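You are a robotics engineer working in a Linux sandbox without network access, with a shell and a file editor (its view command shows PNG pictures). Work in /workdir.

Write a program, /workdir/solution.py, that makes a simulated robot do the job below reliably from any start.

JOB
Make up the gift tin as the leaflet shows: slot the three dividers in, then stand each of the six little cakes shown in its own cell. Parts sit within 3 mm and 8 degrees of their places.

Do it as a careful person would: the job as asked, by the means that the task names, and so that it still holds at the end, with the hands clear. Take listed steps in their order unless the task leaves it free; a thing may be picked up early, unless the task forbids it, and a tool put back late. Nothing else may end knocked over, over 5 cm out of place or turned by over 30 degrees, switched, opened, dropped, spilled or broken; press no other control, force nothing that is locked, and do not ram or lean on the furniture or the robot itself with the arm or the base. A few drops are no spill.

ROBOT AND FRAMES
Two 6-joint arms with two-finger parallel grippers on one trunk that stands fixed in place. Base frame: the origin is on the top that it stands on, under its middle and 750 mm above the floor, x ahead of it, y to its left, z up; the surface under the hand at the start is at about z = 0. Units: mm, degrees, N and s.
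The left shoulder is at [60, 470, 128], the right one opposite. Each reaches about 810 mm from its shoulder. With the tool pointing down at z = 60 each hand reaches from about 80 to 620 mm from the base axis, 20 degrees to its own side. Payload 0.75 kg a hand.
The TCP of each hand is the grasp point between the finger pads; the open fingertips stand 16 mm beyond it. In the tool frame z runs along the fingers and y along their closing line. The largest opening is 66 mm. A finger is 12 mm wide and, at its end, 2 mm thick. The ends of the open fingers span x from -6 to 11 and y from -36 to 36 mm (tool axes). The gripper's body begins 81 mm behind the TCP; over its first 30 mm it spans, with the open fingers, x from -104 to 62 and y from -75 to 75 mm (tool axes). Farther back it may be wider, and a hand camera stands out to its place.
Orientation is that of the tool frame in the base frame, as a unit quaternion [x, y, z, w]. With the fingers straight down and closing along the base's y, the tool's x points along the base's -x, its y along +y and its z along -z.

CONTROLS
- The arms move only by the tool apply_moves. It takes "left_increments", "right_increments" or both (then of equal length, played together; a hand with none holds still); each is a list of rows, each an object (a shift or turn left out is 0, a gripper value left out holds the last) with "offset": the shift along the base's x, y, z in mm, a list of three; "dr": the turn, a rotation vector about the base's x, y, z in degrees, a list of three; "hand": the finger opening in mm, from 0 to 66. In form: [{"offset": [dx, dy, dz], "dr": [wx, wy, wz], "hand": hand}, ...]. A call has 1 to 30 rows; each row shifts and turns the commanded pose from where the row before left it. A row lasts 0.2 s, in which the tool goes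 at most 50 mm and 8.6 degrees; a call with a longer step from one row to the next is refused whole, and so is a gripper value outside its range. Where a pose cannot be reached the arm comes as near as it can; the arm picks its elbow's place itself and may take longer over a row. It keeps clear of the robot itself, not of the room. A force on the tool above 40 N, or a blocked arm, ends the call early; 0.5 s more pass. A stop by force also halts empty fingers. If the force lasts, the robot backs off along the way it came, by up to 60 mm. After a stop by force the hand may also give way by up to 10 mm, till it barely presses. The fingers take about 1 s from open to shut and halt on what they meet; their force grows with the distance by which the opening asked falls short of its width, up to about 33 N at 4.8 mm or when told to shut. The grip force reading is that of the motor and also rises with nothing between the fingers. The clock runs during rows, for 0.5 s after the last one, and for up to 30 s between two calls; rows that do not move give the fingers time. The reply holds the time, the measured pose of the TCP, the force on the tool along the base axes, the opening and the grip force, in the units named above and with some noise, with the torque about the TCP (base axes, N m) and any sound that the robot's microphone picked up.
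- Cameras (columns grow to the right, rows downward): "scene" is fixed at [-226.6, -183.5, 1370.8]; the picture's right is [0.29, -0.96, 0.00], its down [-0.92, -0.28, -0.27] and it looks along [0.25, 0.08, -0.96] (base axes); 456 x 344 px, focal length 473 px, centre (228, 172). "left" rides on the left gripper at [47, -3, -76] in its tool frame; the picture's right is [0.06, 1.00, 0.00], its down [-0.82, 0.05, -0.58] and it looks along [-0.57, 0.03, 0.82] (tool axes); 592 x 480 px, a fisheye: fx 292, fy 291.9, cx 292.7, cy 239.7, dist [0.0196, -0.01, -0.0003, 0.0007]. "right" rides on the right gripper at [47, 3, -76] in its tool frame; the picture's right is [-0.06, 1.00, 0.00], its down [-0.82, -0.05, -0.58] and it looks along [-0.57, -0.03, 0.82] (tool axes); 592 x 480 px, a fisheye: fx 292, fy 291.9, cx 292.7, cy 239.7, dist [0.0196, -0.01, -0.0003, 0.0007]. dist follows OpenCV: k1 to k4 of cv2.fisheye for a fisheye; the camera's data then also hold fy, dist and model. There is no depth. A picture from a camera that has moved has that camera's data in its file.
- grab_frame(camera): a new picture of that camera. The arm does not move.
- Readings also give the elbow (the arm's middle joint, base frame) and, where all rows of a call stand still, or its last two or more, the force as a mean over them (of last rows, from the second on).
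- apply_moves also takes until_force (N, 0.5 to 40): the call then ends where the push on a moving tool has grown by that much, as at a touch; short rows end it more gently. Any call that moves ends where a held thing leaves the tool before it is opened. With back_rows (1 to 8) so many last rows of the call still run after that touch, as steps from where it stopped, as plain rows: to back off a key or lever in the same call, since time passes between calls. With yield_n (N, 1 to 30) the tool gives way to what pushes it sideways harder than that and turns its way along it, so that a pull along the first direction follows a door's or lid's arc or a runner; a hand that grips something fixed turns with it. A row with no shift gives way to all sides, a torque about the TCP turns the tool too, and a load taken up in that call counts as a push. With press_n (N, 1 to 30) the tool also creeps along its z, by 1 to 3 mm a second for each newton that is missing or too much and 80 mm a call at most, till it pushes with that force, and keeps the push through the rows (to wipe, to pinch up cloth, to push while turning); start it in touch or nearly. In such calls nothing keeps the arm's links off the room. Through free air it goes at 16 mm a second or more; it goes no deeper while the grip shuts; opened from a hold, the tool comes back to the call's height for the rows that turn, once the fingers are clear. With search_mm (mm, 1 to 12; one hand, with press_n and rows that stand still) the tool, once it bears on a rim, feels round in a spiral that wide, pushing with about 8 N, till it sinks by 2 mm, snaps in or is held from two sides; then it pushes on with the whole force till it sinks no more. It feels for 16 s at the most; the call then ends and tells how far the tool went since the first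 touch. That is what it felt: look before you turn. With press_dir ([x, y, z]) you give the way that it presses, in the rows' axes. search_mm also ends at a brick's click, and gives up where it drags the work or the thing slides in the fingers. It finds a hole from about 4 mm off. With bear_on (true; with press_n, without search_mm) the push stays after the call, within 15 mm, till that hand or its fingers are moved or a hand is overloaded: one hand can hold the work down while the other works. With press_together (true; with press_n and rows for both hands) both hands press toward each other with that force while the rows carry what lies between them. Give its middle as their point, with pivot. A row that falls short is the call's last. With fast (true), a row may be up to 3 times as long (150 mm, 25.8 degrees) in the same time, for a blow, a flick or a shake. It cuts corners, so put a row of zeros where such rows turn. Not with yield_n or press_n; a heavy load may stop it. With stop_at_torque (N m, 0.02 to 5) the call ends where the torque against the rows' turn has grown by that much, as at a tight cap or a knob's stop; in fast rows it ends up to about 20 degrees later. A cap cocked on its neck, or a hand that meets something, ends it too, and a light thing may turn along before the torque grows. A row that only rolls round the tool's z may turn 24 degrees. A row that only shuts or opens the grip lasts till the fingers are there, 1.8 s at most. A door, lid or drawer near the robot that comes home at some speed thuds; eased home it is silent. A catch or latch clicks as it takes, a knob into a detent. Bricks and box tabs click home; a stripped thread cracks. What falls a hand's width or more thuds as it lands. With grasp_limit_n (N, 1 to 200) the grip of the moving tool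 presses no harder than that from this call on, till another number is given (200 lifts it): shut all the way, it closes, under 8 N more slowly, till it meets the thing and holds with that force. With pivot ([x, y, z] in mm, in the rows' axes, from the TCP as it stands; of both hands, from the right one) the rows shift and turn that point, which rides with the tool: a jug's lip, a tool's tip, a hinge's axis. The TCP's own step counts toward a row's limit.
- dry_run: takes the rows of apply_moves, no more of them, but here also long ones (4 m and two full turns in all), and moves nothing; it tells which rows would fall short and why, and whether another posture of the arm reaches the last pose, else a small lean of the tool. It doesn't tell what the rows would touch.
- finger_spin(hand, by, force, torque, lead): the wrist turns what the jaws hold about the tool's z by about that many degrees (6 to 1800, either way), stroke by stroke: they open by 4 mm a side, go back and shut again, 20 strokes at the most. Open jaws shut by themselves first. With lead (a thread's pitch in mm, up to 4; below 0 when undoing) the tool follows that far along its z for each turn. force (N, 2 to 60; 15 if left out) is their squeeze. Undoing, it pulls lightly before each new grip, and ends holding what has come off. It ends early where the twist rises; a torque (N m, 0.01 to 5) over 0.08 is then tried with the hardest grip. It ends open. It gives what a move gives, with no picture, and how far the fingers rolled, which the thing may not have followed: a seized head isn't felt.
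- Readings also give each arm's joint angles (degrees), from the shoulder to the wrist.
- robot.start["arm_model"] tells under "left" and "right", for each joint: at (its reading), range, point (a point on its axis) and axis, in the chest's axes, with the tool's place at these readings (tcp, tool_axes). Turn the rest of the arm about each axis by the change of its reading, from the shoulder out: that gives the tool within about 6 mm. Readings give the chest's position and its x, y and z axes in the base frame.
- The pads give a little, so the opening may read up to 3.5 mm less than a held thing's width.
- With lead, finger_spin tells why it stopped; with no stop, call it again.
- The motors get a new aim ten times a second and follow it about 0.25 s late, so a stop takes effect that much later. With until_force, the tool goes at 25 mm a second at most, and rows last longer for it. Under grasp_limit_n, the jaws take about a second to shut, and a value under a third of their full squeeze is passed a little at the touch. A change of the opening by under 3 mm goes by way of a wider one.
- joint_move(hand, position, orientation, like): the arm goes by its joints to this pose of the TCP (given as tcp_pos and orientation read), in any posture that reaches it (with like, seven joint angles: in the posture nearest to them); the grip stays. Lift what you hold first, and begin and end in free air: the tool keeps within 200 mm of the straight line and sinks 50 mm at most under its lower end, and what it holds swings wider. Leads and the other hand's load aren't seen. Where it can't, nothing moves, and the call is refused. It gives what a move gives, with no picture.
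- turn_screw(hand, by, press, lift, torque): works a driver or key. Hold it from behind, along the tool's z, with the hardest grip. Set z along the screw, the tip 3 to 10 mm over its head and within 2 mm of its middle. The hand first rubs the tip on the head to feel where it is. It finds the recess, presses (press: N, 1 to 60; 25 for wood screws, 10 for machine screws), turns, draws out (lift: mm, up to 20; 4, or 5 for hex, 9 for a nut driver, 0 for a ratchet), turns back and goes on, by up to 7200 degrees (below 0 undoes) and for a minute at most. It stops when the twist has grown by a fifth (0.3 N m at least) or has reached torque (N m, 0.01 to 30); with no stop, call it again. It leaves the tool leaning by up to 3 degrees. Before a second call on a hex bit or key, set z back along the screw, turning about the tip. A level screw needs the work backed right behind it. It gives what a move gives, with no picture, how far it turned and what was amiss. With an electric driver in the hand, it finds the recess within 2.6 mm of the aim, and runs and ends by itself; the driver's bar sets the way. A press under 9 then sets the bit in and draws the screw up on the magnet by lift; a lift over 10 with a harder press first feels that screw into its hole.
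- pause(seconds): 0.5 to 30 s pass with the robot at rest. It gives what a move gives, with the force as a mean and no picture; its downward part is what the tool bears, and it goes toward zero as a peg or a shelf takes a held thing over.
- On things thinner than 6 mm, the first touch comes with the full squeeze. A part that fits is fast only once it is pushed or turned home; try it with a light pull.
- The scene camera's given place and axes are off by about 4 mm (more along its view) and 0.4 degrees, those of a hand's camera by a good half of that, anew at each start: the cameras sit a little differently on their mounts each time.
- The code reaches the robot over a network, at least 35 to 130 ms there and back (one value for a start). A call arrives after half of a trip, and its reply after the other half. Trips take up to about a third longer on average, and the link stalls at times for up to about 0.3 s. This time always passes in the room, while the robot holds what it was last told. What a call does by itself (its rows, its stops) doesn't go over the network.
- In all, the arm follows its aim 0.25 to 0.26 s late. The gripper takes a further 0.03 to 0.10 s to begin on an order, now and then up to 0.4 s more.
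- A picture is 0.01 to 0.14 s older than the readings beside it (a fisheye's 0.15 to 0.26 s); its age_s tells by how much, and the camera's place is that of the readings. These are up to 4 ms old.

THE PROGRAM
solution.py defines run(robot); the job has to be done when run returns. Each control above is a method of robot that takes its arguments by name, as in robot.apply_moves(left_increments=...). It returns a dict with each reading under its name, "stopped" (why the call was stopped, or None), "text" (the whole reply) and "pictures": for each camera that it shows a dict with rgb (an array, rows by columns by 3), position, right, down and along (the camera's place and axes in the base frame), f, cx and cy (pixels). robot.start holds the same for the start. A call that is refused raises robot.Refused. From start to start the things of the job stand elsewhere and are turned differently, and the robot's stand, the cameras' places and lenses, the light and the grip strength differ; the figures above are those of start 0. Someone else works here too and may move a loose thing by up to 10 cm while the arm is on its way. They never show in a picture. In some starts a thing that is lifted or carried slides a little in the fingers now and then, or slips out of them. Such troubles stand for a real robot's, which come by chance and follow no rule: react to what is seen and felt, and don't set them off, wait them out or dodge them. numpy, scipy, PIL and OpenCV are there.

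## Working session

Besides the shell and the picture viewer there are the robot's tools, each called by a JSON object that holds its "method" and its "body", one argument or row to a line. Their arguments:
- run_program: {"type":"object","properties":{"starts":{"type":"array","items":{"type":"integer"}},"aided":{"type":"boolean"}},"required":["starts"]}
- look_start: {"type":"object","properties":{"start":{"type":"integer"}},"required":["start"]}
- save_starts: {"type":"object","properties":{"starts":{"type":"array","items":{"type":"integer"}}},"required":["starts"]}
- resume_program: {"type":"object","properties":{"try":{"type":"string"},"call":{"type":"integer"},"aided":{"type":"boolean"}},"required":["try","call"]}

Start 0 reads:
time_s: 0.0
left_tcp_pos: [351.7, 34.3, 219.4]
left_orientation: [0.004, 1.0, 0.005, -0.004]
left_force: [1.3, -2.1, 1.8]
left_moment: [0.01, 0.06, -0.01]
left_gripper_width: 66.0
left_grip_force: 0.0
left_joint angles: [56.2, 43.2, 0.0, 24.5, 0.0, 112.9, 55.8]
left_elbow: [198.9, 263.2, 305.9]
right_tcp_pos: [358.4, -398.9, 255.5]
right_orientation: [0.0, 1.0, -0.003, -0.009]
right_force: [-0.3, -0.8, 0.3]
right_moment: [0.03, 0.03, -0.02]
right_gripper_width: 66.0
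right_grip_force: 0.1
right_joint angles: [13.4, -9.1, 0.0, 95.0, -0.1, 95.2, 13.3]
right_elbow: [71.1, -467.2, 433.9]
chest position: [0.2, -0.0, 127.9]
chest axes: [[1.0, 0.0, 0.0], [0.0, 1.0, 0.0], [0.0, 0.0, 1.0]]
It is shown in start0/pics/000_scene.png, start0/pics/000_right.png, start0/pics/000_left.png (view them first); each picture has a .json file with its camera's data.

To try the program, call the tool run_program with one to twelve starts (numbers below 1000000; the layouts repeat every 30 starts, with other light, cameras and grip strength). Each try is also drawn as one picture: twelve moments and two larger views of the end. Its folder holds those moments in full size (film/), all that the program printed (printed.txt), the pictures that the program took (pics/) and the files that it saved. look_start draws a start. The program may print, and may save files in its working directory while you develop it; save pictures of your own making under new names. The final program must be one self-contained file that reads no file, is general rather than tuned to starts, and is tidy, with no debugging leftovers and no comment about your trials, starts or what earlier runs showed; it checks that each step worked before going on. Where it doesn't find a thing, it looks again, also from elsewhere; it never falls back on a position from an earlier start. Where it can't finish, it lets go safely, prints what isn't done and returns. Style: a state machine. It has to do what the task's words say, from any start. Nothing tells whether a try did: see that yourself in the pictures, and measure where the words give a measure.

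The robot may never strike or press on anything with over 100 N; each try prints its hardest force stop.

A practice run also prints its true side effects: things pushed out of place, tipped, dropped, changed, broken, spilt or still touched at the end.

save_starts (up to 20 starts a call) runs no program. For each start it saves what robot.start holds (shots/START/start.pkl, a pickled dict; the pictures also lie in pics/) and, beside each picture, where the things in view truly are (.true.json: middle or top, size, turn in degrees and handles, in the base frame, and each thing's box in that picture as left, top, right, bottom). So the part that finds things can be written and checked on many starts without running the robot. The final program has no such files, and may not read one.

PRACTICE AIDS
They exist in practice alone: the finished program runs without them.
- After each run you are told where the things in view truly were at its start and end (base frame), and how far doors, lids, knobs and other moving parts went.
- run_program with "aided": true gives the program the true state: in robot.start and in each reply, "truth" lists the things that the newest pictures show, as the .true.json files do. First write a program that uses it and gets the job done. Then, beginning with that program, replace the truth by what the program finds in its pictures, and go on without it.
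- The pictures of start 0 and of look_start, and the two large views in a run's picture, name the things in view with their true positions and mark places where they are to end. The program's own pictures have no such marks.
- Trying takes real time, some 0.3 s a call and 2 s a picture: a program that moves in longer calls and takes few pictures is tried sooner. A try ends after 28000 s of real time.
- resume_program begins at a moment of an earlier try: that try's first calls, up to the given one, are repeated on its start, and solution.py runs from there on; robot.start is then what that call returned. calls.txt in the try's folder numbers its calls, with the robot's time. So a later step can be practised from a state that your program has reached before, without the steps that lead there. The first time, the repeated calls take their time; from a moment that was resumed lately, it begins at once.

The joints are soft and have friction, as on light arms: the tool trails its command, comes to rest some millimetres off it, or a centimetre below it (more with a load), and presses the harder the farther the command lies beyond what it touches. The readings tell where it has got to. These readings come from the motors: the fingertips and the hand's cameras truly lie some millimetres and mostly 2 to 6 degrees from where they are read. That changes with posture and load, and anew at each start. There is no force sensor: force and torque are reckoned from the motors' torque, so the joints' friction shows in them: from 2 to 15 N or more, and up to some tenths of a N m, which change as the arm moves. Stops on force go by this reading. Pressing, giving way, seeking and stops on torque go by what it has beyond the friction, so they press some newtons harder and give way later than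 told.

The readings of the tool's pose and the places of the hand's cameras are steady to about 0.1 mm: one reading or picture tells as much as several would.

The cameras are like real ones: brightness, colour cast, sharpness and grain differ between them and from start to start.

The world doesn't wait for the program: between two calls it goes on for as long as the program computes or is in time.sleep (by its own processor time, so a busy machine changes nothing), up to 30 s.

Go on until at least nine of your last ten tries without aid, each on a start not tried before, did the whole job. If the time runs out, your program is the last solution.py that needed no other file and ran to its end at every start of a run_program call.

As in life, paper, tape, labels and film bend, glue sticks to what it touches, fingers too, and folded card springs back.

```bash
cd /workdir; ls -laR . | head -50; for f in start0/pics/*.json; do echo $f; cat $f; echo; done; nproc; free -g; python3 -V; pip list 2>/dev/null
```

```text
.:
total 16
drwxr-xr-x  4 agent agent 4096 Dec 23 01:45 .
drwxr-xr-x 22 root  root  4096 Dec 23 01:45 ..
drwxr-xr-x  2 agent agent 4096 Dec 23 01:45 pics
drwxr-xr-x  3 agent agent 4096 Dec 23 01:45 start0

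./pics:
total 8
drwxr-xr-x 2 agent agent 4096 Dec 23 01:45 .
drwxr-xr-x 4 agent agent 4096 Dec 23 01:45 ..

./start0:
total 12
drwxr-xr-x 3 agent agent 4096 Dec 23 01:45 .
drwxr-xr-x 4 agent agent 4096 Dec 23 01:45 ..
drwxr-xr-x 2 agent agent 4096 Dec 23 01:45 pics

./start0/pics:
total 964
drwxr-xr-x 2 agent agent   4096 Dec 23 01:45 .
drwxr-xr-x 3 agent agent   4096 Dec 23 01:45 ..
-rw-r--r-- 1 agent agent    267 Jan  1  1970 000_left.json
-rw-r--r-- 1 agent agent 404737 Jan  1  1970 000_left.png
-rw-r--r-- 1 agent agent    272 Jan  1  1970 000_right.json
-rw-r--r-- 1 agent agent 314588 Jan  1  1970 000_right.png
-rw-r--r-- 1 agent agent    197 Jan  1  1970 000_scene.json
-rw-r--r-- 1 agent agent 243300 Jan  1  1970 000_scene.png
start0/pics/000_left.json
{"position": [305.0, 32.0, 295.3], "right": [-0.0538, 0.9985, 0.0113], "down": [0.8208, 0.0377, 0.57], "along": [0.5687, 0.0399, -0.8215], "f": 292.0, "cx": 292.7, "cy": 239.7, "fy": 291.9, "dist": [0.0196, -0.01, -0.0003, 0.0007], "model": "fisheye", "age_s": 0.244}
start0/pics/000_right.json
{"position": [312.2, -394.9, 332.9], "right": [0.0584, 0.9982, -0.0054], "down": [0.8266, -0.0454, 0.561], "along": [0.5597, -0.0373, -0.8279], "f": 292.0, "cx": 292.7, "cy": 239.7, "fy": 291.9, "dist": [0.0196, -0.01, -0.0003, 0.0007], "model": "fisheye", "age_s": 0.223}
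start0/pics/000_scene.json
{"position": [-226.6, -183.5, 1370.8], "right": [0.2865, -0.9581, 0.0], "down": [-0.9236, -0.2762, -0.2658], "along": [0.2547, 0.0762, -0.964], "f": 472.6, "cx": 228.0, "cy": 172.0, "age_s": 0.018}
2
               total        used        free      shared  buff/cache   available
Mem:               3           0           3           0           0           3
Swap:              0           0           0
Python 3.13.15
```

View /workdir/start0/pics/000_scene.png

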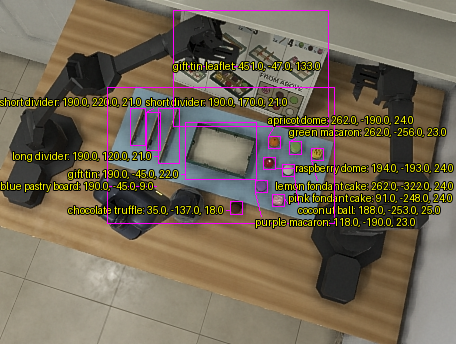

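View /workdir/start0/pics/000_right.png

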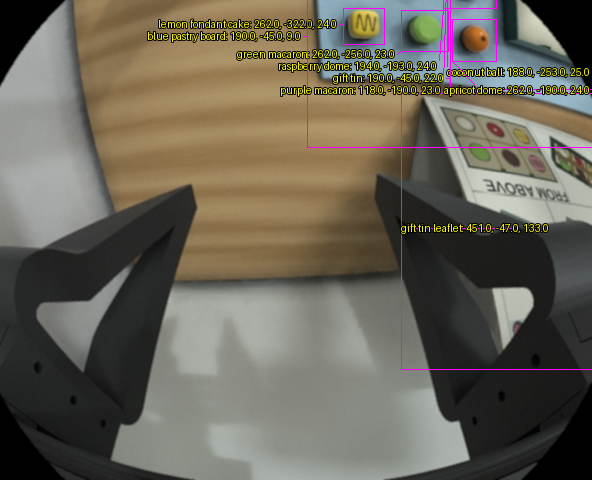

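View /workdir/start0/pics/000_left.png

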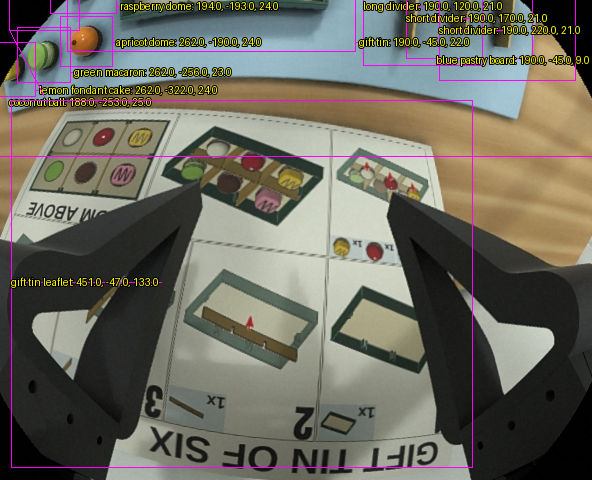

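{"method": "save_starts", "body": {
  "starts": [0,1,2,3,4,5,6,7,8,9,10,11,12,13,14,15,16,17,18,19]
}}

```text
shots/0: start.pkl, pics/000_scene.true.json, pics/000_right.true.json, pics/000_left.true.json
shots/1: start.pkl, pics/000_scene.true.json, pics/000_right.true.json, pics/000_left.true.json
shots/2: start.pkl, pics/000_scene.true.json, pics/000_right.true.json, pics/000_left.true.json
shots/3: start.pkl, pics/000_scene.true.json, pics/000_right.true.json, pics/000_left.true.json
shots/4: start.pkl, pics/000_scene.true.json, pics/000_right.true.json, pics/000_left.true.json
shots/5: start.pkl, pics/000_scene.true.json, pics/000_right.true.json, pics/000_left.true.json
shots/6: start.pkl, pics/000_scene.true.json, pics/000_right.true.json, pics/000_left.true.json
shots/7: start.pkl, pics/000_scene.true.json, pics/000_right.true.json, pics/000_left.true.json
shots/8: start.pkl, pics/000_scene.true.json, pics/000_right.true.json, pics/000_left.true.json
shots/9: start.pkl, pics/000_scene.true.json, pics/000_right.true.json, pics/000_left.true.json
shots/10: start.pkl, pics/000_scene.true.json, pics/000_right.true.json, pics/000_left.true.json
shots/11: start.pkl, pics/000_scene.true.json, pics/000_right.true.json, pics/000_left.true.json
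shots/12: start.pkl, pics/000_scene.true.json, pics/000_right.true.json, pics/000_left.true.json
shots/13: start.pkl, pics/000_scene.true.json, pics/000_right.true.json, pics/000_left.true.json
shots/14: start.pkl, pics/000_scene.true.json, pics/000_right.true.json, pics/000_left.true.json
shots/15: start.pkl, pics/000_scene.true.json, pics/000_right.true.json, pics/000_left.true.json
shots/16: start.pkl, pics/000_scene.true.json, pics/000_right.true.json, pics/000_left.true.json
shots/17: start.pkl, pics/000_scene.true.json, pics/000_right.true.json, pics/000_left.true.json
shots/18: start.pkl, pics/000_scene.true.json, pics/000_right.true.json, pics/000_left.true.json
shots/19: start.pkl, pics/000_scene.true.json, pics/000_right.true.json, pics/000_left.true.json
```

{"method": "look_start", "body": {
  "start": 1
}}

```text
time_s: 0.0
left_tcp_pos: [342.8, 80.5, 216.6]
left_orientation: [0.004, 1.0, 0.01, -0.007]
left_force: [0.2, 0.4, -0.2]
left_moment: [0.01, 0.03, 0.01]
left_gripper_width: 66.0
left_grip_force: 0.2
left_joint angles: [54.0, 27.2, 0.0, 53.5, 0.1, 100.7, 53.5]
left_elbow: [172.0, 316.0, 368.0]
right_tcp_pos: [292.0, -200.2, 278.0]
right_orientation: [-0.003, 1.0, -0.007, -0.007]
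right_force: [-0.2, -0.5, -0.4]
right_moment: [0.03, 0.0, 0.03]
right_gripper_width: 66.0
right_grip_force: 0.0
right_joint angles: [49.3, 0.8, 0.0, 79.4, 0.1, 100.9, 49.0]
right_elbow: [102.2, -422.0, 427.0]
chest position: [0.0, -0.1, 128.1]
chest axes: [[1.0, 0.0004, 0.0], [-0.0004, 1.0, 0.0], [0.0, 0.0, 1.0]]
pictures: runs/002_start1/pics/000_scene.png, runs/002_start1/pics/000_right.png, runs/002_start1/pics/000_left.png
```

```bash
cd /workdir; ls shots/0 shots/0/pics; cat shots/0/pics/000_scene.true.json; python3 -c "
import pickle,numpy as np,cv2,scipy
print(cv2.__version__,scipy.__version__,np.__version__)
d=pickle.load(open('shots/0/start.pkl','rb'))
for k,v in d.items():
    if k=='pictures':
        for c,p in v.items(): print(c,{a:(b.shape if hasattr(b,'shape') else b) for a,b in p.items()})
    else: print(k,v)
"; python3 -c "import matplotlib"; python3 -c "import sklearn"; python3 -c "import torch"; which gcc g++ cc
```

```text
shots/0:
pics
start.pkl

shots/0/pics:
000_left.json
000_left.png
000_left.true.json
000_right.json
000_right.png
000_right.true.json
000_scene.json
000_scene.png
000_scene.true.json
{"time_s": 0.0, "things": [{"name": "long divider", "centre": [190.0, 120.0, 21.0], "size": [176.0, 2.0, 26.0], "yaw": -180.0, "tilt": 0, "foot_top_z": [8.0, 34.0], "box": [158, 108, 179, 163]}, {"name": "short divider", "centre": [190.0, 170.0, 21.0], "size": [117.0, 2.0, 26.0], "yaw": -180.0, "tilt": 0, "foot_top_z": [8.0, 34.0], "box": [146, 112, 160, 150]}, {"name": "short divider", "centre": [190.0, 220.0, 21.0], "size": [117.0, 2.0, 26.0], "yaw": -180.0, "tilt": 0, "foot_top_z": [8.0, 34.0], "box": [130, 108, 145, 145]}, {"name": "pink fondant cake", "centre": [91.0, -248.0, 24.0], "size": [34.0, 34.0, 31.0], "yaw": 2.0, "tilt": 0, "foot_top_z":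 [8.0, 39.0], "box": [272, 194, 284, 206]}, {"name": "chocolate truffle", "centre": [35.0, -137.0, 18.0], "size": [34.0, 34.0, 33.0], "yaw": 28.0, "tilt": 72, "foot_top_z": [-6.0, 42.0], "box": [230, 201, 242, 214]}, {"name": "green macaron", "centre": [262.0, -256.0, 23.0], "size": [34.0, 34.0, 30.0], "yaw": 81.0, "tilt": 0, "foot_top_z": [8.0, 38.0], "box": [289, 141, 301, 154]}, {"name": "lemon fondant cake", "centre": [262.0, -322.0, 24.0], "size": [34.0, 34.0, 31.0], "yaw": 90.0, "tilt": 0, "foot_top_z": [8.0, 39.0], "box": [311, 148, 323, 160]}, {"name": "raspberry dome", "centre": [194.0, -193.0, 24.0], "size": [34.0, 34.0, 32.0], "yaw": 165.0, "tilt": 0, "foot_top_z": [8.0, 40.0], "box": [263, 157, 275, 169]}, {"name": "coconut ball", "centre": [188.0, -253.0, 25.0], "size": [34.0, 34.0, 33.0], "yaw": -17.0, "tilt": 0, "foot_top_z": [8.0, 41.0], "box": [282, 164, 294, 176]}, {"name": "gift tin leaflet", "centre": [451.0, -47.0, 133.0], "size": [420.0, 193.0, 265.0], "yaw": -95.0, "tilt": 0, "foot_top_z": [0.0, 265.0], "box": [173, 10, 328, 126]}, {"name": "gift tin", "centre": [190.0, -45.0, 22.0], "size": [183.0, 124.0, 28.0], "yaw": -90.0, "tilt": 0, "foot_top_z": [8.0, 36.0], "box": [185, 122, 256, 179]}, {"name": "blue pastry board", "centre": [190.0, -45.0, 9.0], "size": [640.0, 260.0, 17.0], "yaw": -90.0, "tilt": 0, "foot_top_z": [0.0, 17.0], "box": [107, 87, 334, 223]}, {"name": "apricot dome", "centre": [262.0, -190.0, 24.0], "size": [34.0, 34.0, 32.0], "yaw": 72.0, "tilt": 0, "foot_top_z": [8.0, 40.0], "box": [268, 136, 280, 148]}, {"name": "purple macaron", "centre": [118.0, -190.0, 23.0], "size": [34.0, 34.0, 30.0], "yaw": 90.0, "tilt": 0, "foot_top_z": [8.0, 38.0], "box": [255, 180, 267, 192]}]}4.12.0 1.16.1 2.3.5
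stopped None
text time_s: 0.0
left_tcp_pos: [351.7, 34.3, 219.4]
left_orientation: [0.004, 1.0, 0.005, -0.004]
left_force: [1.3, -2.1, 1.8]
left_moment: [0.01, 0.06, -0.01]
left_gripper_width: 66.0
left_grip_force: 0.0
left_joint angles: [56.2, 43.2, 0.0, 24.5, 0.0, 112.9, 55.8]
left_elbow: [198.9, 263.2, 305.9]
right_tcp_pos: [358.4, -398.9, 255.5]
right_orientation: [0.0, 1.0, -0.003, -0.009]
right_force: [-0.3, -0.8, 0.3]
right_moment: [0.03, 0.03, -0.02]
right_gripper_width: 66.0
right_grip_force: 0.1
right_joint angles: [13.4, -9.1, 0.0, 95.0, -0.1, 95.2, 13.3]
right_elbow: [71.1, -467.2, 433.9]
chest position: [0.2, -0.0, 127.9]
chest axes: [[1.0, 0.0, 0.0], [0.0, 1.0, 0.0], [0.0, 0.0, 1.0]]
time_s 0.0
left_tcp_pos [351.7, 34.3, 219.4]
left_orientation [0.004, 1.0, 0.005, -0.004]
left_force [1.3, -2.1, 1.8]
left_moment [0.01, 0.06, -0.01]
left_gripper_width 66.0
left_grip_force 0.0
left_joint angles [56.2, 43.2, 0.0, 24.5, 0.0, 112.9, 55.8]
left_elbow [198.9, 263.2, 305.9]
right_tcp_pos [358.4, -398.9, 255.5]
right_orientation [0.0, 1.0, -0.003, -0.009]
right_force [-0.3, -0.8, 0.3]
right_moment [0.03, 0.03, -0.02]
right_gripper_width 66.0
right_grip_force 0.1
right_joint angles [13.4, -9.1, 0.0, 95.0, -0.1, 95.2, 13.3]
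right_elbow [71.1, -467.2, 433.9]
chest position [0.2, -0.0, 127.9]
chest axes [[1.0, 0.0, 0.0], [0.0, 1.0, 0.0], [0.0, 0.0, 1.0]]
scene {'position': (3,), 'right': (3,), 'down': (3,), 'along': (3,), 'f': 472.6, 'cx': 228.0, 'cy': 172.0, 'age_s': 0.018, 'rgb': (344, 456, 3)}
right {'position': (3,), 'right': (3,), 'down': (3,), 'along': (3,), 'f': 292.0, 'cx': 292.7, 'cy': 239.7, 'fy': 291.9, 'dist': (4,), 'model': 'fisheye', 'age_s': 0.223, 'rgb': (480, 592, 3)}
left {'position': (3,), 'right': (3,), 'down': (3,), 'along': (3,), 'f': 292.0, 'cx': 292.7, 'cy': 239.7, 'fy': 291.9, 'dist': (4,), 'model': 'fisheye', 'age_s': 0.244, 'rgb': (480, 592, 3)}
arm_model {'left': {'at': [56.18, 43.24, 0.0, 24.53, 0.04, 112.93, 55.78], 'range': [[-175.0, 175.0], [-104.0, 70.0], [0.0, 0.0], [2.0, 178.0], [-175.0, 175.0], [-105.0, 126.0], [-175.0, 175.0]], 'point': [[60.0, 470.0, -48.0], [60.0, 470.0, 0.0], [60.0, 470.0, 0.0], [198.5, 263.2, 177.8], [301.6, 109.4, 253.4], [353.1, 32.5, 291.3], [352.3, 33.5, 186.5]], 'axis': [[0.0, 0.0, -1.0], [0.8308, 0.5565, 0.0], [0.0, 0.0, 0.0], [0.8308, 0.5565, 0.0], [-0.5152, 0.7691, -0.3783], [0.8309, 0.5564, -0.0006], [0.0073, -0.0098, 0.9999]], 'slides': [False, False, False, False, False, False, False], 'tcp': [351.7, 34.4, 91.5], 'tool_axes': [[-1.0, 0.0065, 0.0065], [0.0066, 0.9999, 0.0098], [-0.0065, 0.0098, -0.9999]]}, 'right': {'at': [13.44, -9.11, 0.0, 94.98, -0.06, 95.2, 13.34], 'range': [[-175.0, 175.0], [-104.0, 70.0], [0.0, 0.0], [2.0, 178.0], [-175.0, 175.0], [-105.0, 126.0], [-175.0, 175.0]], 'point': [[60.0, -470.0, -48.0], [60.0, -470.0, 0.0], [60.0, -470.0, 0.0], [71.0, -467.4, 305.7], [265.0, -421.0, 320.1], [362.0, -397.8, 327.3], [360.2, -398.4, 222.6]], 'axis': [[0.0, 0.0, 1.0], [-0.2325, 0.9726, 0.0], [0.0, 0.0, 0.0], [-0.2325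, 0.9726, 0.0], [0.9701, 0.2319, 0.072], [-0.2324, 0.9726, -0.0011], [-0.0179, -0.0054, -0.9998]], 'slides': [False, False, False, False, False, False, False], 'tcp': [358.5, -398.9, 127.6], 'tool_axes': [[-0.9999, -0.0009, 0.0172], [-0.001, 1.0, -0.0054], [-0.0171, -0.0054, -0.9998]]}}Traceback (most recent call last):
  File "<string>", line 1, in <module>
    import matplotlib
ModuleNotFoundError: No module named 'matplotlib'
Traceback (most recent call last):
  File "<string>", line 1, in <module>
    import sklearn
ModuleNotFoundError: No module named 'sklearn'
Traceback (most recent call last):
  File "<string>", line 1, in <module>
    import torch
ModuleNotFoundError: No module named 'torch'
which: no gcc in (/usr/local/sbin:/usr/local/bin:/usr/sbin:/usr/bin:/sbin:/bin)
which: no g++ in (/usr/local/sbin:/usr/local/bin:/usr/sbin:/usr/bin:/sbin:/bin)
which: no cc in (/usr/local/sbin:/usr/local/bin:/usr/sbin:/usr/bin:/sbin:/bin)
```

View /workdir/runs/002_start1/pics/000_scene.png

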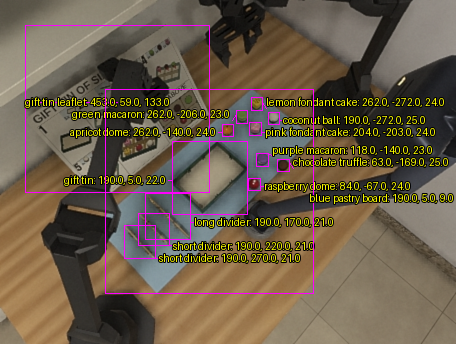

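```bash
cd /workdir; cat > tab.py <<'E'
import json,glob,pickle,sys,os
for s in sorted(int(x) for x in os.listdir('shots')):
    T={}
    for c in ['scene','left','right']:
        for t in json.load(open(f'shots/{s}/pics/000_{c}.true.json'))['things']:
            T[(t['name'],tuple(t['centre']))]=t
    d=pickle.load(open(f'shots/{s}/start.pkl','rb'))
    print('==',s,d['left_tcp_pos'],d['right_tcp_pos'],d['pictures']['scene']['position'],d['pictures']['scene']['f'],d['pictures']['scene']['rgb'].shape,d['arm_model']['left']['point'][1],d['chest position'],d['pictures']['left']['f'],d['pictures']['left']['rgb'].shape)
    for k in sorted(T):
        t=T[k];print('   ',t['name'],t['centre'],t['size'],t['yaw'],t['tilt'],t['foot_top_z'],{a:b for a,b in t.items() if a not in('name','centre','size','yaw','tilt','foot_top_z','box')} or '')
E
python3 tab.py > tab.txt; head -75 tab.txt; grep == tab.txt
```

```text
== 0 [351.7, 34.3, 219.4] [358.4, -398.9, 255.5] [-226.6 -183.5 1370.8] 472.6 (344, 456, 3) [60.0, 470.0, 0.0] [0.2, -0.0, 127.9] 292.0 (480, 592, 3)
    apricot dome [262.0, -190.0, 24.0] [34.0, 34.0, 32.0] 72.0 0 [8.0, 40.0] 
    blue pastry board [190.0, -45.0, 9.0] [640.0, 260.0, 17.0] -90.0 0 [0.0, 17.0] 
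    chocolate truffle [35.0, -137.0, 18.0] [34.0, 34.0, 33.0] 28.0 72 [-6.0, 42.0] 
    coconut ball [188.0, -253.0, 25.0] [34.0, 34.0, 33.0] -17.0 0 [8.0, 41.0] 
    gift tin [190.0, -45.0, 22.0] [183.0, 124.0, 28.0] -90.0 0 [8.0, 36.0] 
    gift tin leaflet [451.0, -47.0, 133.0] [420.0, 193.0, 265.0] -95.0 0 [0.0, 265.0] 
    green macaron [262.0, -256.0, 23.0] [34.0, 34.0, 30.0] 81.0 0 [8.0, 38.0] 
    lemon fondant cake [262.0, -322.0, 24.0] [34.0, 34.0, 31.0] 90.0 0 [8.0, 39.0] 
    long divider [190.0, 120.0, 21.0] [176.0, 2.0, 26.0] -180.0 0 [8.0, 34.0] 
    pink fondant cake [91.0, -248.0, 24.0] [34.0, 34.0, 31.0] 2.0 0 [8.0, 39.0] 
    purple macaron [118.0, -190.0, 23.0] [34.0, 34.0, 30.0] 90.0 0 [8.0, 38.0] 
    raspberry dome [194.0, -193.0, 24.0] [34.0, 34.0, 32.0] 165.0 0 [8.0, 40.0] 
    short divider [190.0, 170.0, 21.0] [117.0, 2.0, 26.0] -180.0 0 [8.0, 34.0] 
    short divider [190.0, 220.0, 21.0] [117.0, 2.0, 26.0] -180.0 0 [8.0, 34.0] 
== 1 [342.8, 80.5, 216.6] [292.0, -200.2, 278.0] [-120.3  248.6  954.2] 351.6 (344, 456, 3) [60.0, 470.0, 0.0] [0.0, -0.1, 128.1] 292.0 (480, 592, 3)
    apricot dome [262.0, -140.0, 24.0] [34.0, 34.0, 32.0] 72.0 0 [8.0, 40.0] 
    blue pastry board [190.0, 5.0, 9.0] [640.0, 260.0, 17.0] -90.0 0 [0.0, 17.0] 
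    chocolate truffle [63.0, -169.0, 25.0] [34.0, 34.0, 33.0] -105.0 0 [8.0, 41.0] 
    coconut ball [190.0, -272.0, 25.0] [34.0, 34.0, 33.0] 99.0 0 [8.0, 41.0] 
    gift tin [190.0, 5.0, 22.0] [183.0, 124.0, 28.0] -90.0 0 [8.0, 36.0] 
    gift tin leaflet [453.0, 59.0, 133.0] [420.0, 193.0, 265.0] -92.0 0 [0.0, 265.0] 
    green macaron [262.0, -206.0, 23.0] [34.0, 34.0, 30.0] 81.0 0 [8.0, 38.0] 
    lemon fondant cake [262.0, -272.0, 24.0] [34.0, 34.0, 31.0] 90.0 0 [8.0, 39.0] 
    long divider [190.0, 170.0, 21.0] [176.0, 2.0, 26.0] -180.0 0 [8.0, 34.0] 
    pink fondant cake [204.0, -203.0, 24.0] [34.0, 34.0, 31.0] -56.0 0 [8.0, 39.0] 
    purple macaron [118.0, -140.0, 23.0] [34.0, 34.0, 30.0] 90.0 0 [8.0, 38.0] 
    raspberry dome [84.0, -67.0, 24.0] [34.0, 34.0, 32.0] -94.0 0 [8.0, 40.0] 
    short divider [190.0, 220.0, 21.0] [117.0, 2.0, 26.0] -180.0 0 [8.0, 34.0] 
    short divider [190.0, 270.0, 21.0] [117.0, 2.0, 26.0] -180.0 0 [8.0, 34.0] 
== 2 [320.4, 150.2, 277.3] [324.8, -136.2, 240.9] [-104.5 -110.7 1288.5] 472.6 (344, 456, 3) [60.0, 470.0, 0.0] [0.0, 0.1, 127.9] 292.0 (480, 592, 3)
    apricot dome [362.0, -140.0, 24.0] [34.0, 34.0, 32.0] 72.0 0 [8.0, 40.0] 
    blue pastry board [290.0, 5.0, 9.0] [640.0, 260.0, 17.0] -90.0 0 [0.0, 17.0] 
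    chocolate truffle [304.0, -183.0, 25.0] [34.0, 34.0, 33.0] 12.0 0 [8.0, 41.0] 
    coconut ball [395.0, -26.0, 25.0] [34.0, 34.0, 33.0] -5.0 0 [8.0, 41.0] 
    gift tin [290.0, 5.0, 22.0] [183.0, 124.0, 28.0] -90.0 0 [8.0, 36.0] 
    gift tin leaflet [570.0, -23.0, 133.0] [420.0, 193.0, 265.0] -92.0 0 [0.0, 265.0] 
    green macaron [193.0, -3.0, 23.0] [34.0, 34.0, 30.0] 158.0 0 [8.0, 38.0] 
    lemon fondant cake [362.0, -272.0, 24.0] [34.0, 34.0, 31.0] 90.0 0 [8.0, 39.0] 
    long divider [290.0, 170.0, 21.0] [176.0, 2.0, 26.0] -180.0 0 [8.0, 34.0] 
    pink fondant cake [92.0, -85.0, 16.0] [34.0, 34.0, 31.0] 102.0 0 [0.0, 31.0] 
    purple macaron [218.0, -140.0, 23.0] [34.0, 34.0, 30.0] 90.0 0 [8.0, 38.0] 
    raspberry dome [274.0, -124.0, 24.0] [34.0, 34.0, 32.0] -92.0 0 [8.0, 40.0] 
    short divider [290.0, 220.0, 21.0] [117.0, 2.0, 26.0] -180.0 0 [8.0, 34.0] 
    short divider [290.0, 270.0, 21.0] [117.0, 2.0, 26.0] -180.0 0 [8.0, 34.0] 
== 3 [333.5, 114.7, 216.9] [318.8, -148.8, 218.1] [ -85.7  -57.9 1010.6] 383.7 (344, 456, 3) [60.0, 470.0, 0.0] [-0.0, -0.1, 127.9] 292.0 (480, 592, 3)
    apricot dome [262.0, -140.0, 24.0] [34.0, 34.0, 32.0] 72.0 0 [8.0, 40.0] 
    blue pastry board [190.0, 5.0, 9.0] [640.0, 260.0, 17.0] -90.0 0 [0.0, 17.0] 
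    chocolate truffle [89.0, -211.0, 25.0] [34.0, 34.0, 33.0] -179.0 0 [8.0, 41.0] 
    coconut ball [24.0, -83.0, 16.0] [34.0, 34.0, 33.0] 94.0 102 [-6.0, 38.0] 
    gift tin [190.0, 5.0, 22.0] [183.0, 124.0, 28.0] -90.0 0 [8.0, 36.0] 
    gift tin leaflet [454.0, 96.0, 133.0] [420.0, 193.0, 265.0] -95.0 0 [0.0, 265.0] 
    green macaron [199.0, -204.0, 23.0] [34.0, 34.0, 30.0] -114.0 0 [8.0, 38.0] 
    lemon fondant cake [262.0, -272.0, 24.0] [34.0, 34.0, 31.0] 90.0 0 [8.0, 39.0] 
    long divider [190.0, 170.0, 21.0] [176.0, 2.0, 26.0] -180.0 0 [8.0, 34.0] 
    pink fondant cake [118.0, -272.0, 24.0] [34.0, 34.0, 31.0] 108.0 0 [8.0, 39.0] 
    purple macaron [118.0, -140.0, 23.0] [34.0, 34.0, 30.0] 90.0 0 [8.0, 38.0] 
    raspberry dome [-60.0, -75.0, 16.0] [34.0, 34.0, 32.0] 60.0 0 [0.0, 32.0] 
    short divider [190.0, 220.0, 21.0] [117.0, 2.0, 26.0] -180.0 0 [8.0, 34.0] 
    short divider [190.0, 270.0, 21.0] [117.0, 2.0, 26.0] -180.0 0 [8.0, 34.0] 
== 4 [286.8, 16.5, 216.5] [436.1, -389.0, 219.1] [-199.3 -495.3  881.4] 472.6 (344, 456, 3) [60.0, 470.0, 0.0] [-0.1, 0.2, 128.2] 292.0 (480, 592, 3)
    apricot dome [262.0, -140.0, 24.0] [34.0, 34.0, 32.0] 72.0 0 [8.0, 40.0] 
    blue pastry board [190.0, 5.0, 9.0] [640.0, 260.0, 17.0] -90.0 0 [0.0, 17.0] 
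    chocolate truffle [110.0, -210.0, 25.0] [34.0, 34.0, 33.0] -159.0 0 [8.0, 41.0] 
    coconut ball [190.0, -272.0, 25.0] [34.0, 34.0, 33.0] 99.0 0 [8.0, 41.0] 
    gift tin [190.0, 5.0, 22.0] [183.0, 124.0, 28.0] -90.0 0 [8.0, 36.0] 
    gift tin leaflet [469.0, 59.0, 133.0] [420.0, 193.0, 265.0] -88.0 0 [0.0, 265.0] 
    green macaron [301.0, -198.0, 23.0] [34.0, 34.0, 30.0] 0.0 0 [8.0, 38.0] 
    lemon fondant cake [262.0, -272.0, 24.0] [34.0, 34.0, 31.0] 90.0 0 [8.0, 39.0] 
    long divider [190.0, 170.0, 21.0] [176.0, 2.0, 26.0] -180.0 0 [8.0, 34.0] 
    pink fondant cake [182.0, -200.0, 24.0] [34.0, 34.0, 31.0] -161.0 0 [8.0, 39.0] 
    purple macaron [118.0, -140.0, 23.0] [34.0, 34.0, 30.0] 90.0 0 [8.0, 38.0] 
    raspberry dome [28.0, -146.0, 14.0] [34.0, 34.0, 32.0] 31.0 108 [-9.0, 38.0] 
    short divider [190.0, 220.0, 21.0] [117.0, 2.0, 26.0] -180.0 0 [8.0, 34.0] 
    short divider [190.0, 270.0, 21.0] [117.0, 2.0, 26.0] -180.0 0 [8.0, 34.0] 
== 0 [351.7, 34.3, 219.4] [358.4, -398.9, 255.5] [-226.6 -183.5 1370.8] 472.6 (344, 456, 3) [60.0, 470.0, 0.0] [0.2, -0.0, 127.9] 292.0 (480, 592, 3)
== 1 [342.8, 80.5, 216.6] [292.0, -200.2, 278.0] [-120.3  248.6  954.2] 351.6 (344, 456, 3) [60.0, 470.0, 0.0] [0.0, -0.1, 128.1] 292.0 (480, 592, 3)
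== 2 [320.4, 150.2, 277.3] [324.8, -136.2, 240.9] [-104.5 -110.7 1288.5] 472.6 (344, 456, 3) [60.0, 470.0, 0.0] [0.0, 0.1, 127.9] 292.0 (480, 592, 3)
== 3 [333.5, 114.7, 216.9] [318.8, -148.8, 218.1] [ -85.7  -57.9 1010.6] 383.7 (344, 456, 3) [60.0, 470.0, 0.0] [-0.0, -0.1, 127.9] 292.0 (480, 592, 3)
== 4 [286.8, 16.5, 216.5] [436.1, -389.0, 219.1] [-199.3 -495.3  881.4] 472.6 (344, 456, 3) [60.0, 470.0, 0.0] [-0.1, 0.2, 128.2] 292.0 (480, 592, 3)
== 5 [310.8, 168.1, 241.7] [335.4, -105.7, 239.1] [-186.9 -493.6  723.1] 440.1 (344, 456, 3) [60.0, 470.0, 0.0] [-0.0, -0.0, 128.0] 292.0 (480, 592, 3)
== 6 [375.8, 297.6, 241.7] [350.0, -36.6, 215.7] [ -59.1 -368.1  804. ] 419.1 (344, 456, 3) [60.0, 470.0, 0.0] [-0.2, 0.0, 128.2] 292.0 (480, 592, 3)
== 7 [348.0, 54.7, 216.1] [362.6, -205.7, 218.1] [ 25.5 209.6 976.3] 410.1 (344, 456, 3) [60.0, 470.0, 0.0] [0.0, -0.0, 128.0] 292.0 (480, 592, 3)
== 8 [395.7, 470.2, 260.3] [310.7, -449.5, 268.1] [-269.  -453.5  959. ] 411.6 (344, 456, 3) [60.0, 470.0, 0.0] [-0.0, -0.2, 127.9] 292.0 (480, 592, 3)Traceback (most recent call last):
  File "/workdir/tab.py", line 10, in <module>
    t=T[k];print('   ',t['name'],t['centre'],t['size'],t['yaw'],t['tilt'],t['foot_top_z'],{a:b for a,b in t.items() if a not in('name','centre','size','yaw','tilt','foot_top_z','box')} or '')
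                                             ~^^^^^^^^
KeyError: 'size'
```

```bash
cd /workdir; python3 -c "
import cv2,numpy as np
ims=[cv2.resize(cv2.imread(f'shots/{s}/pics/000_scene.png'),(456,344)) for s in range(20)]
cv2.imwrite('pics/m.png',np.vstack([np.hstack(ims[i*4:i*4+4]) for i in range(4)]))
"
```

```text
(no output)
```

View /workdir/pics/m.png

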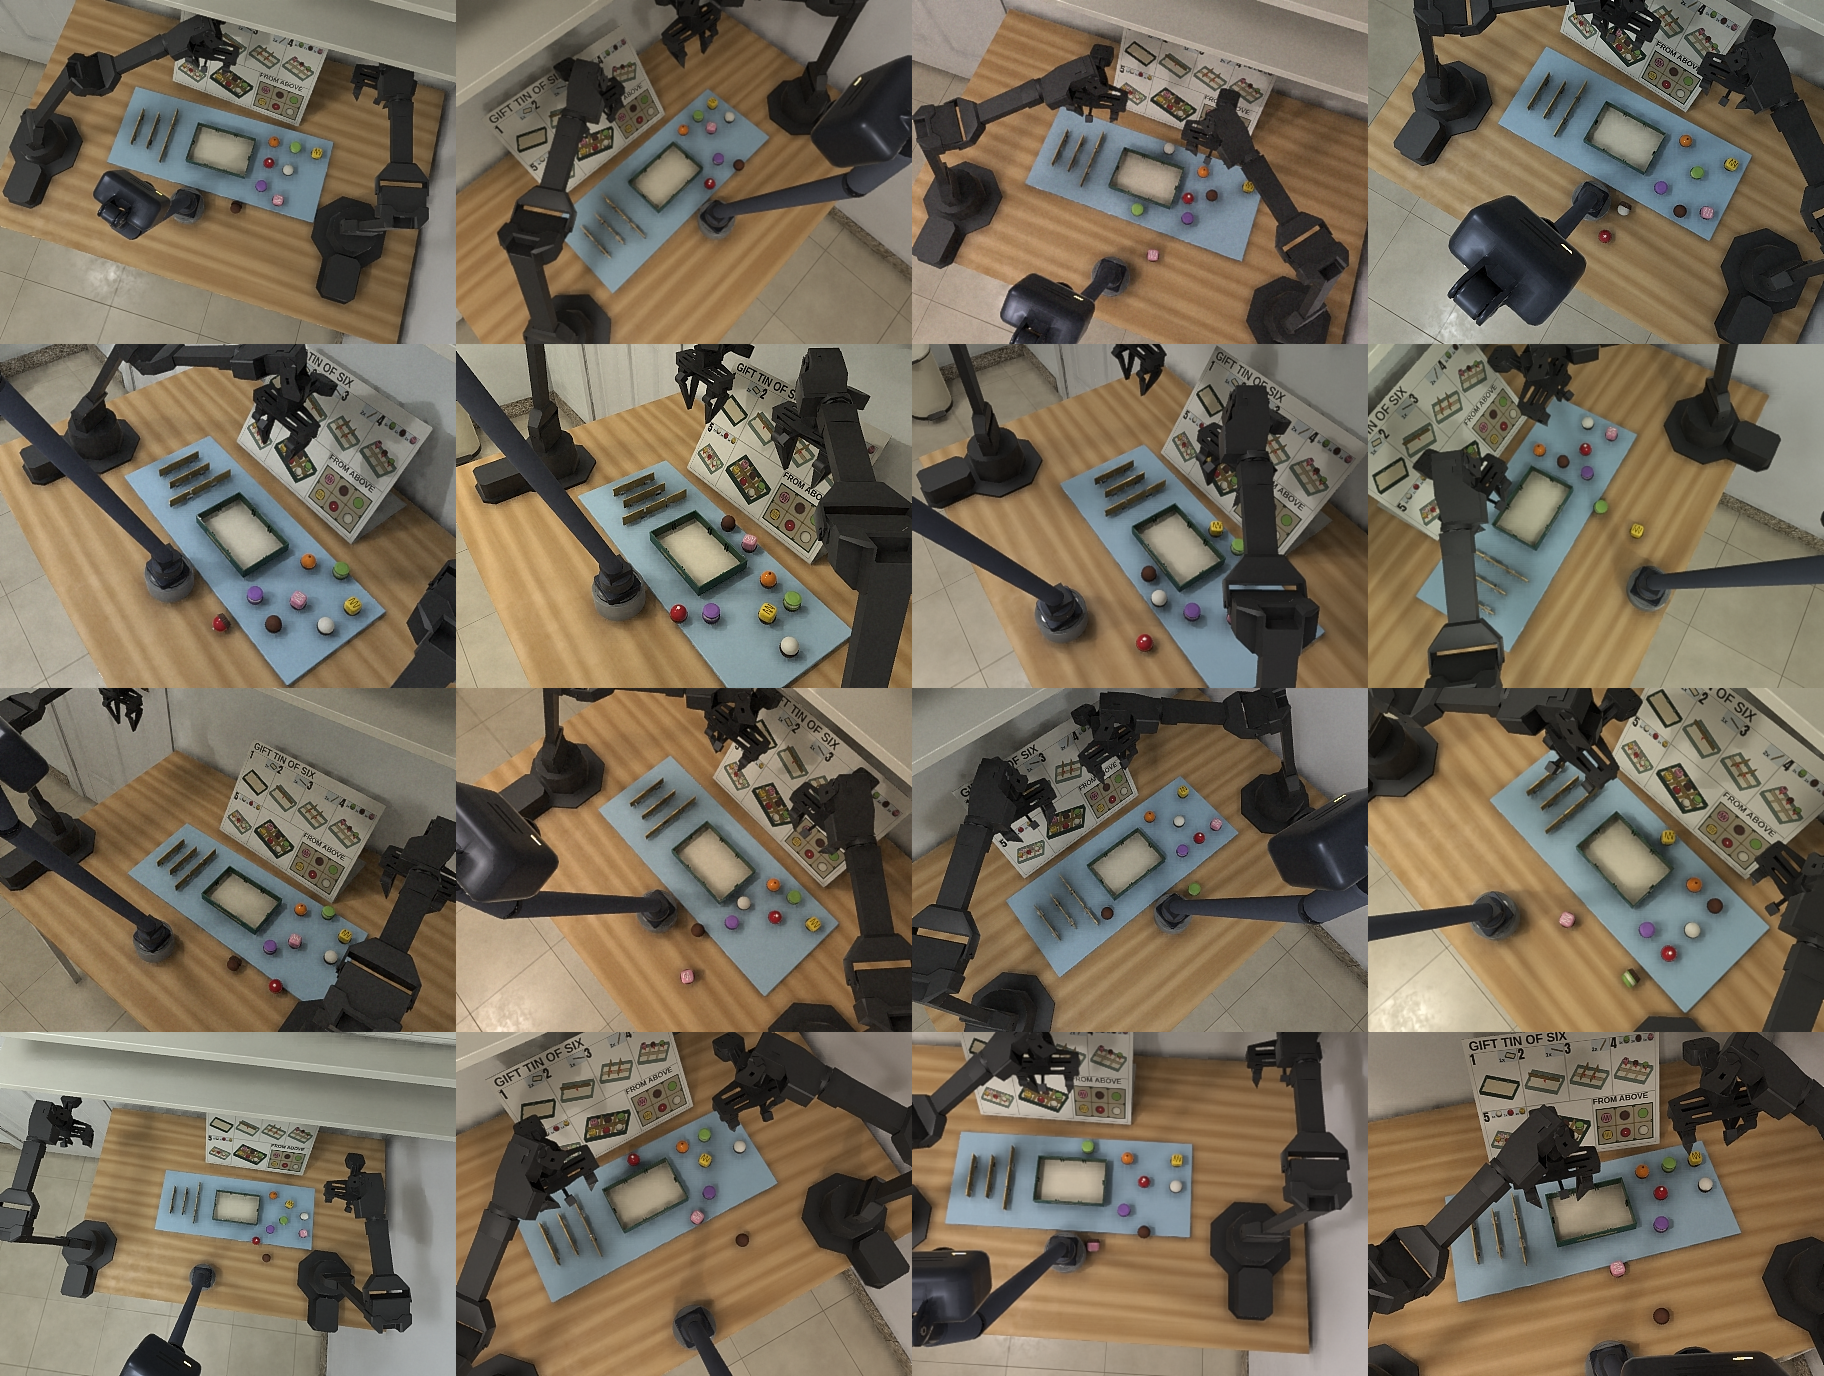

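{"method": "save_starts", "body": {
  "starts": [20,21,22,23,24,25,26,27,28,29,30,31,32,33,34,35,36,37,38,39]
}}

```text
shots/20: start.pkl, pics/000_scene.true.json, pics/000_right.true.json, pics/000_left.true.json
shots/21: start.pkl, pics/000_scene.true.json, pics/000_right.true.json, pics/000_left.true.json
shots/22: start.pkl, pics/000_scene.true.json, pics/000_right.true.json, pics/000_left.true.json
shots/23: start.pkl, pics/000_scene.true.json, pics/000_right.true.json, pics/000_left.true.json
shots/24: start.pkl, pics/000_scene.true.json, pics/000_right.true.json, pics/000_left.true.json
shots/25: start.pkl, pics/000_scene.true.json, pics/000_right.true.json, pics/000_left.true.json
shots/26: start.pkl, pics/000_scene.true.json, pics/000_right.true.json, pics/000_left.true.json
shots/27: start.pkl, pics/000_scene.true.json, pics/000_right.true.json, pics/000_left.true.json
shots/28: start.pkl, pics/000_scene.true.json, pics/000_right.true.json, pics/000_left.true.json
shots/29: start.pkl, pics/000_scene.true.json, pics/000_right.true.json, pics/000_left.true.json
shots/30: start.pkl, pics/000_scene.true.json, pics/000_right.true.json, pics/000_left.true.json
shots/31: start.pkl, pics/000_scene.true.json, pics/000_right.true.json, pics/000_left.true.json
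shots/32: start.pkl, pics/000_scene.true.json, pics/000_right.true.json, pics/000_left.true.json
shots/33: start.pkl, pics/000_scene.true.json, pics/000_right.true.json, pics/000_left.true.json
shots/34: start.pkl, pics/000_scene.true.json, pics/000_right.true.json, pics/000_left.true.json
shots/35: start.pkl, pics/000_scene.true.json, pics/000_right.true.json, pics/000_left.true.json
shots/36: start.pkl, pics/000_scene.true.json, pics/000_right.true.json, pics/000_left.true.json
shots/37: start.pkl, pics/000_scene.true.json, pics/000_right.true.json, pics/000_left.true.json
shots/38: start.pkl, pics/000_scene.true.json, pics/000_right.true.json, pics/000_left.true.json
shots/39: start.pkl, pics/000_scene.true.json, pics/000_right.true.json, pics/000_left.true.json
```

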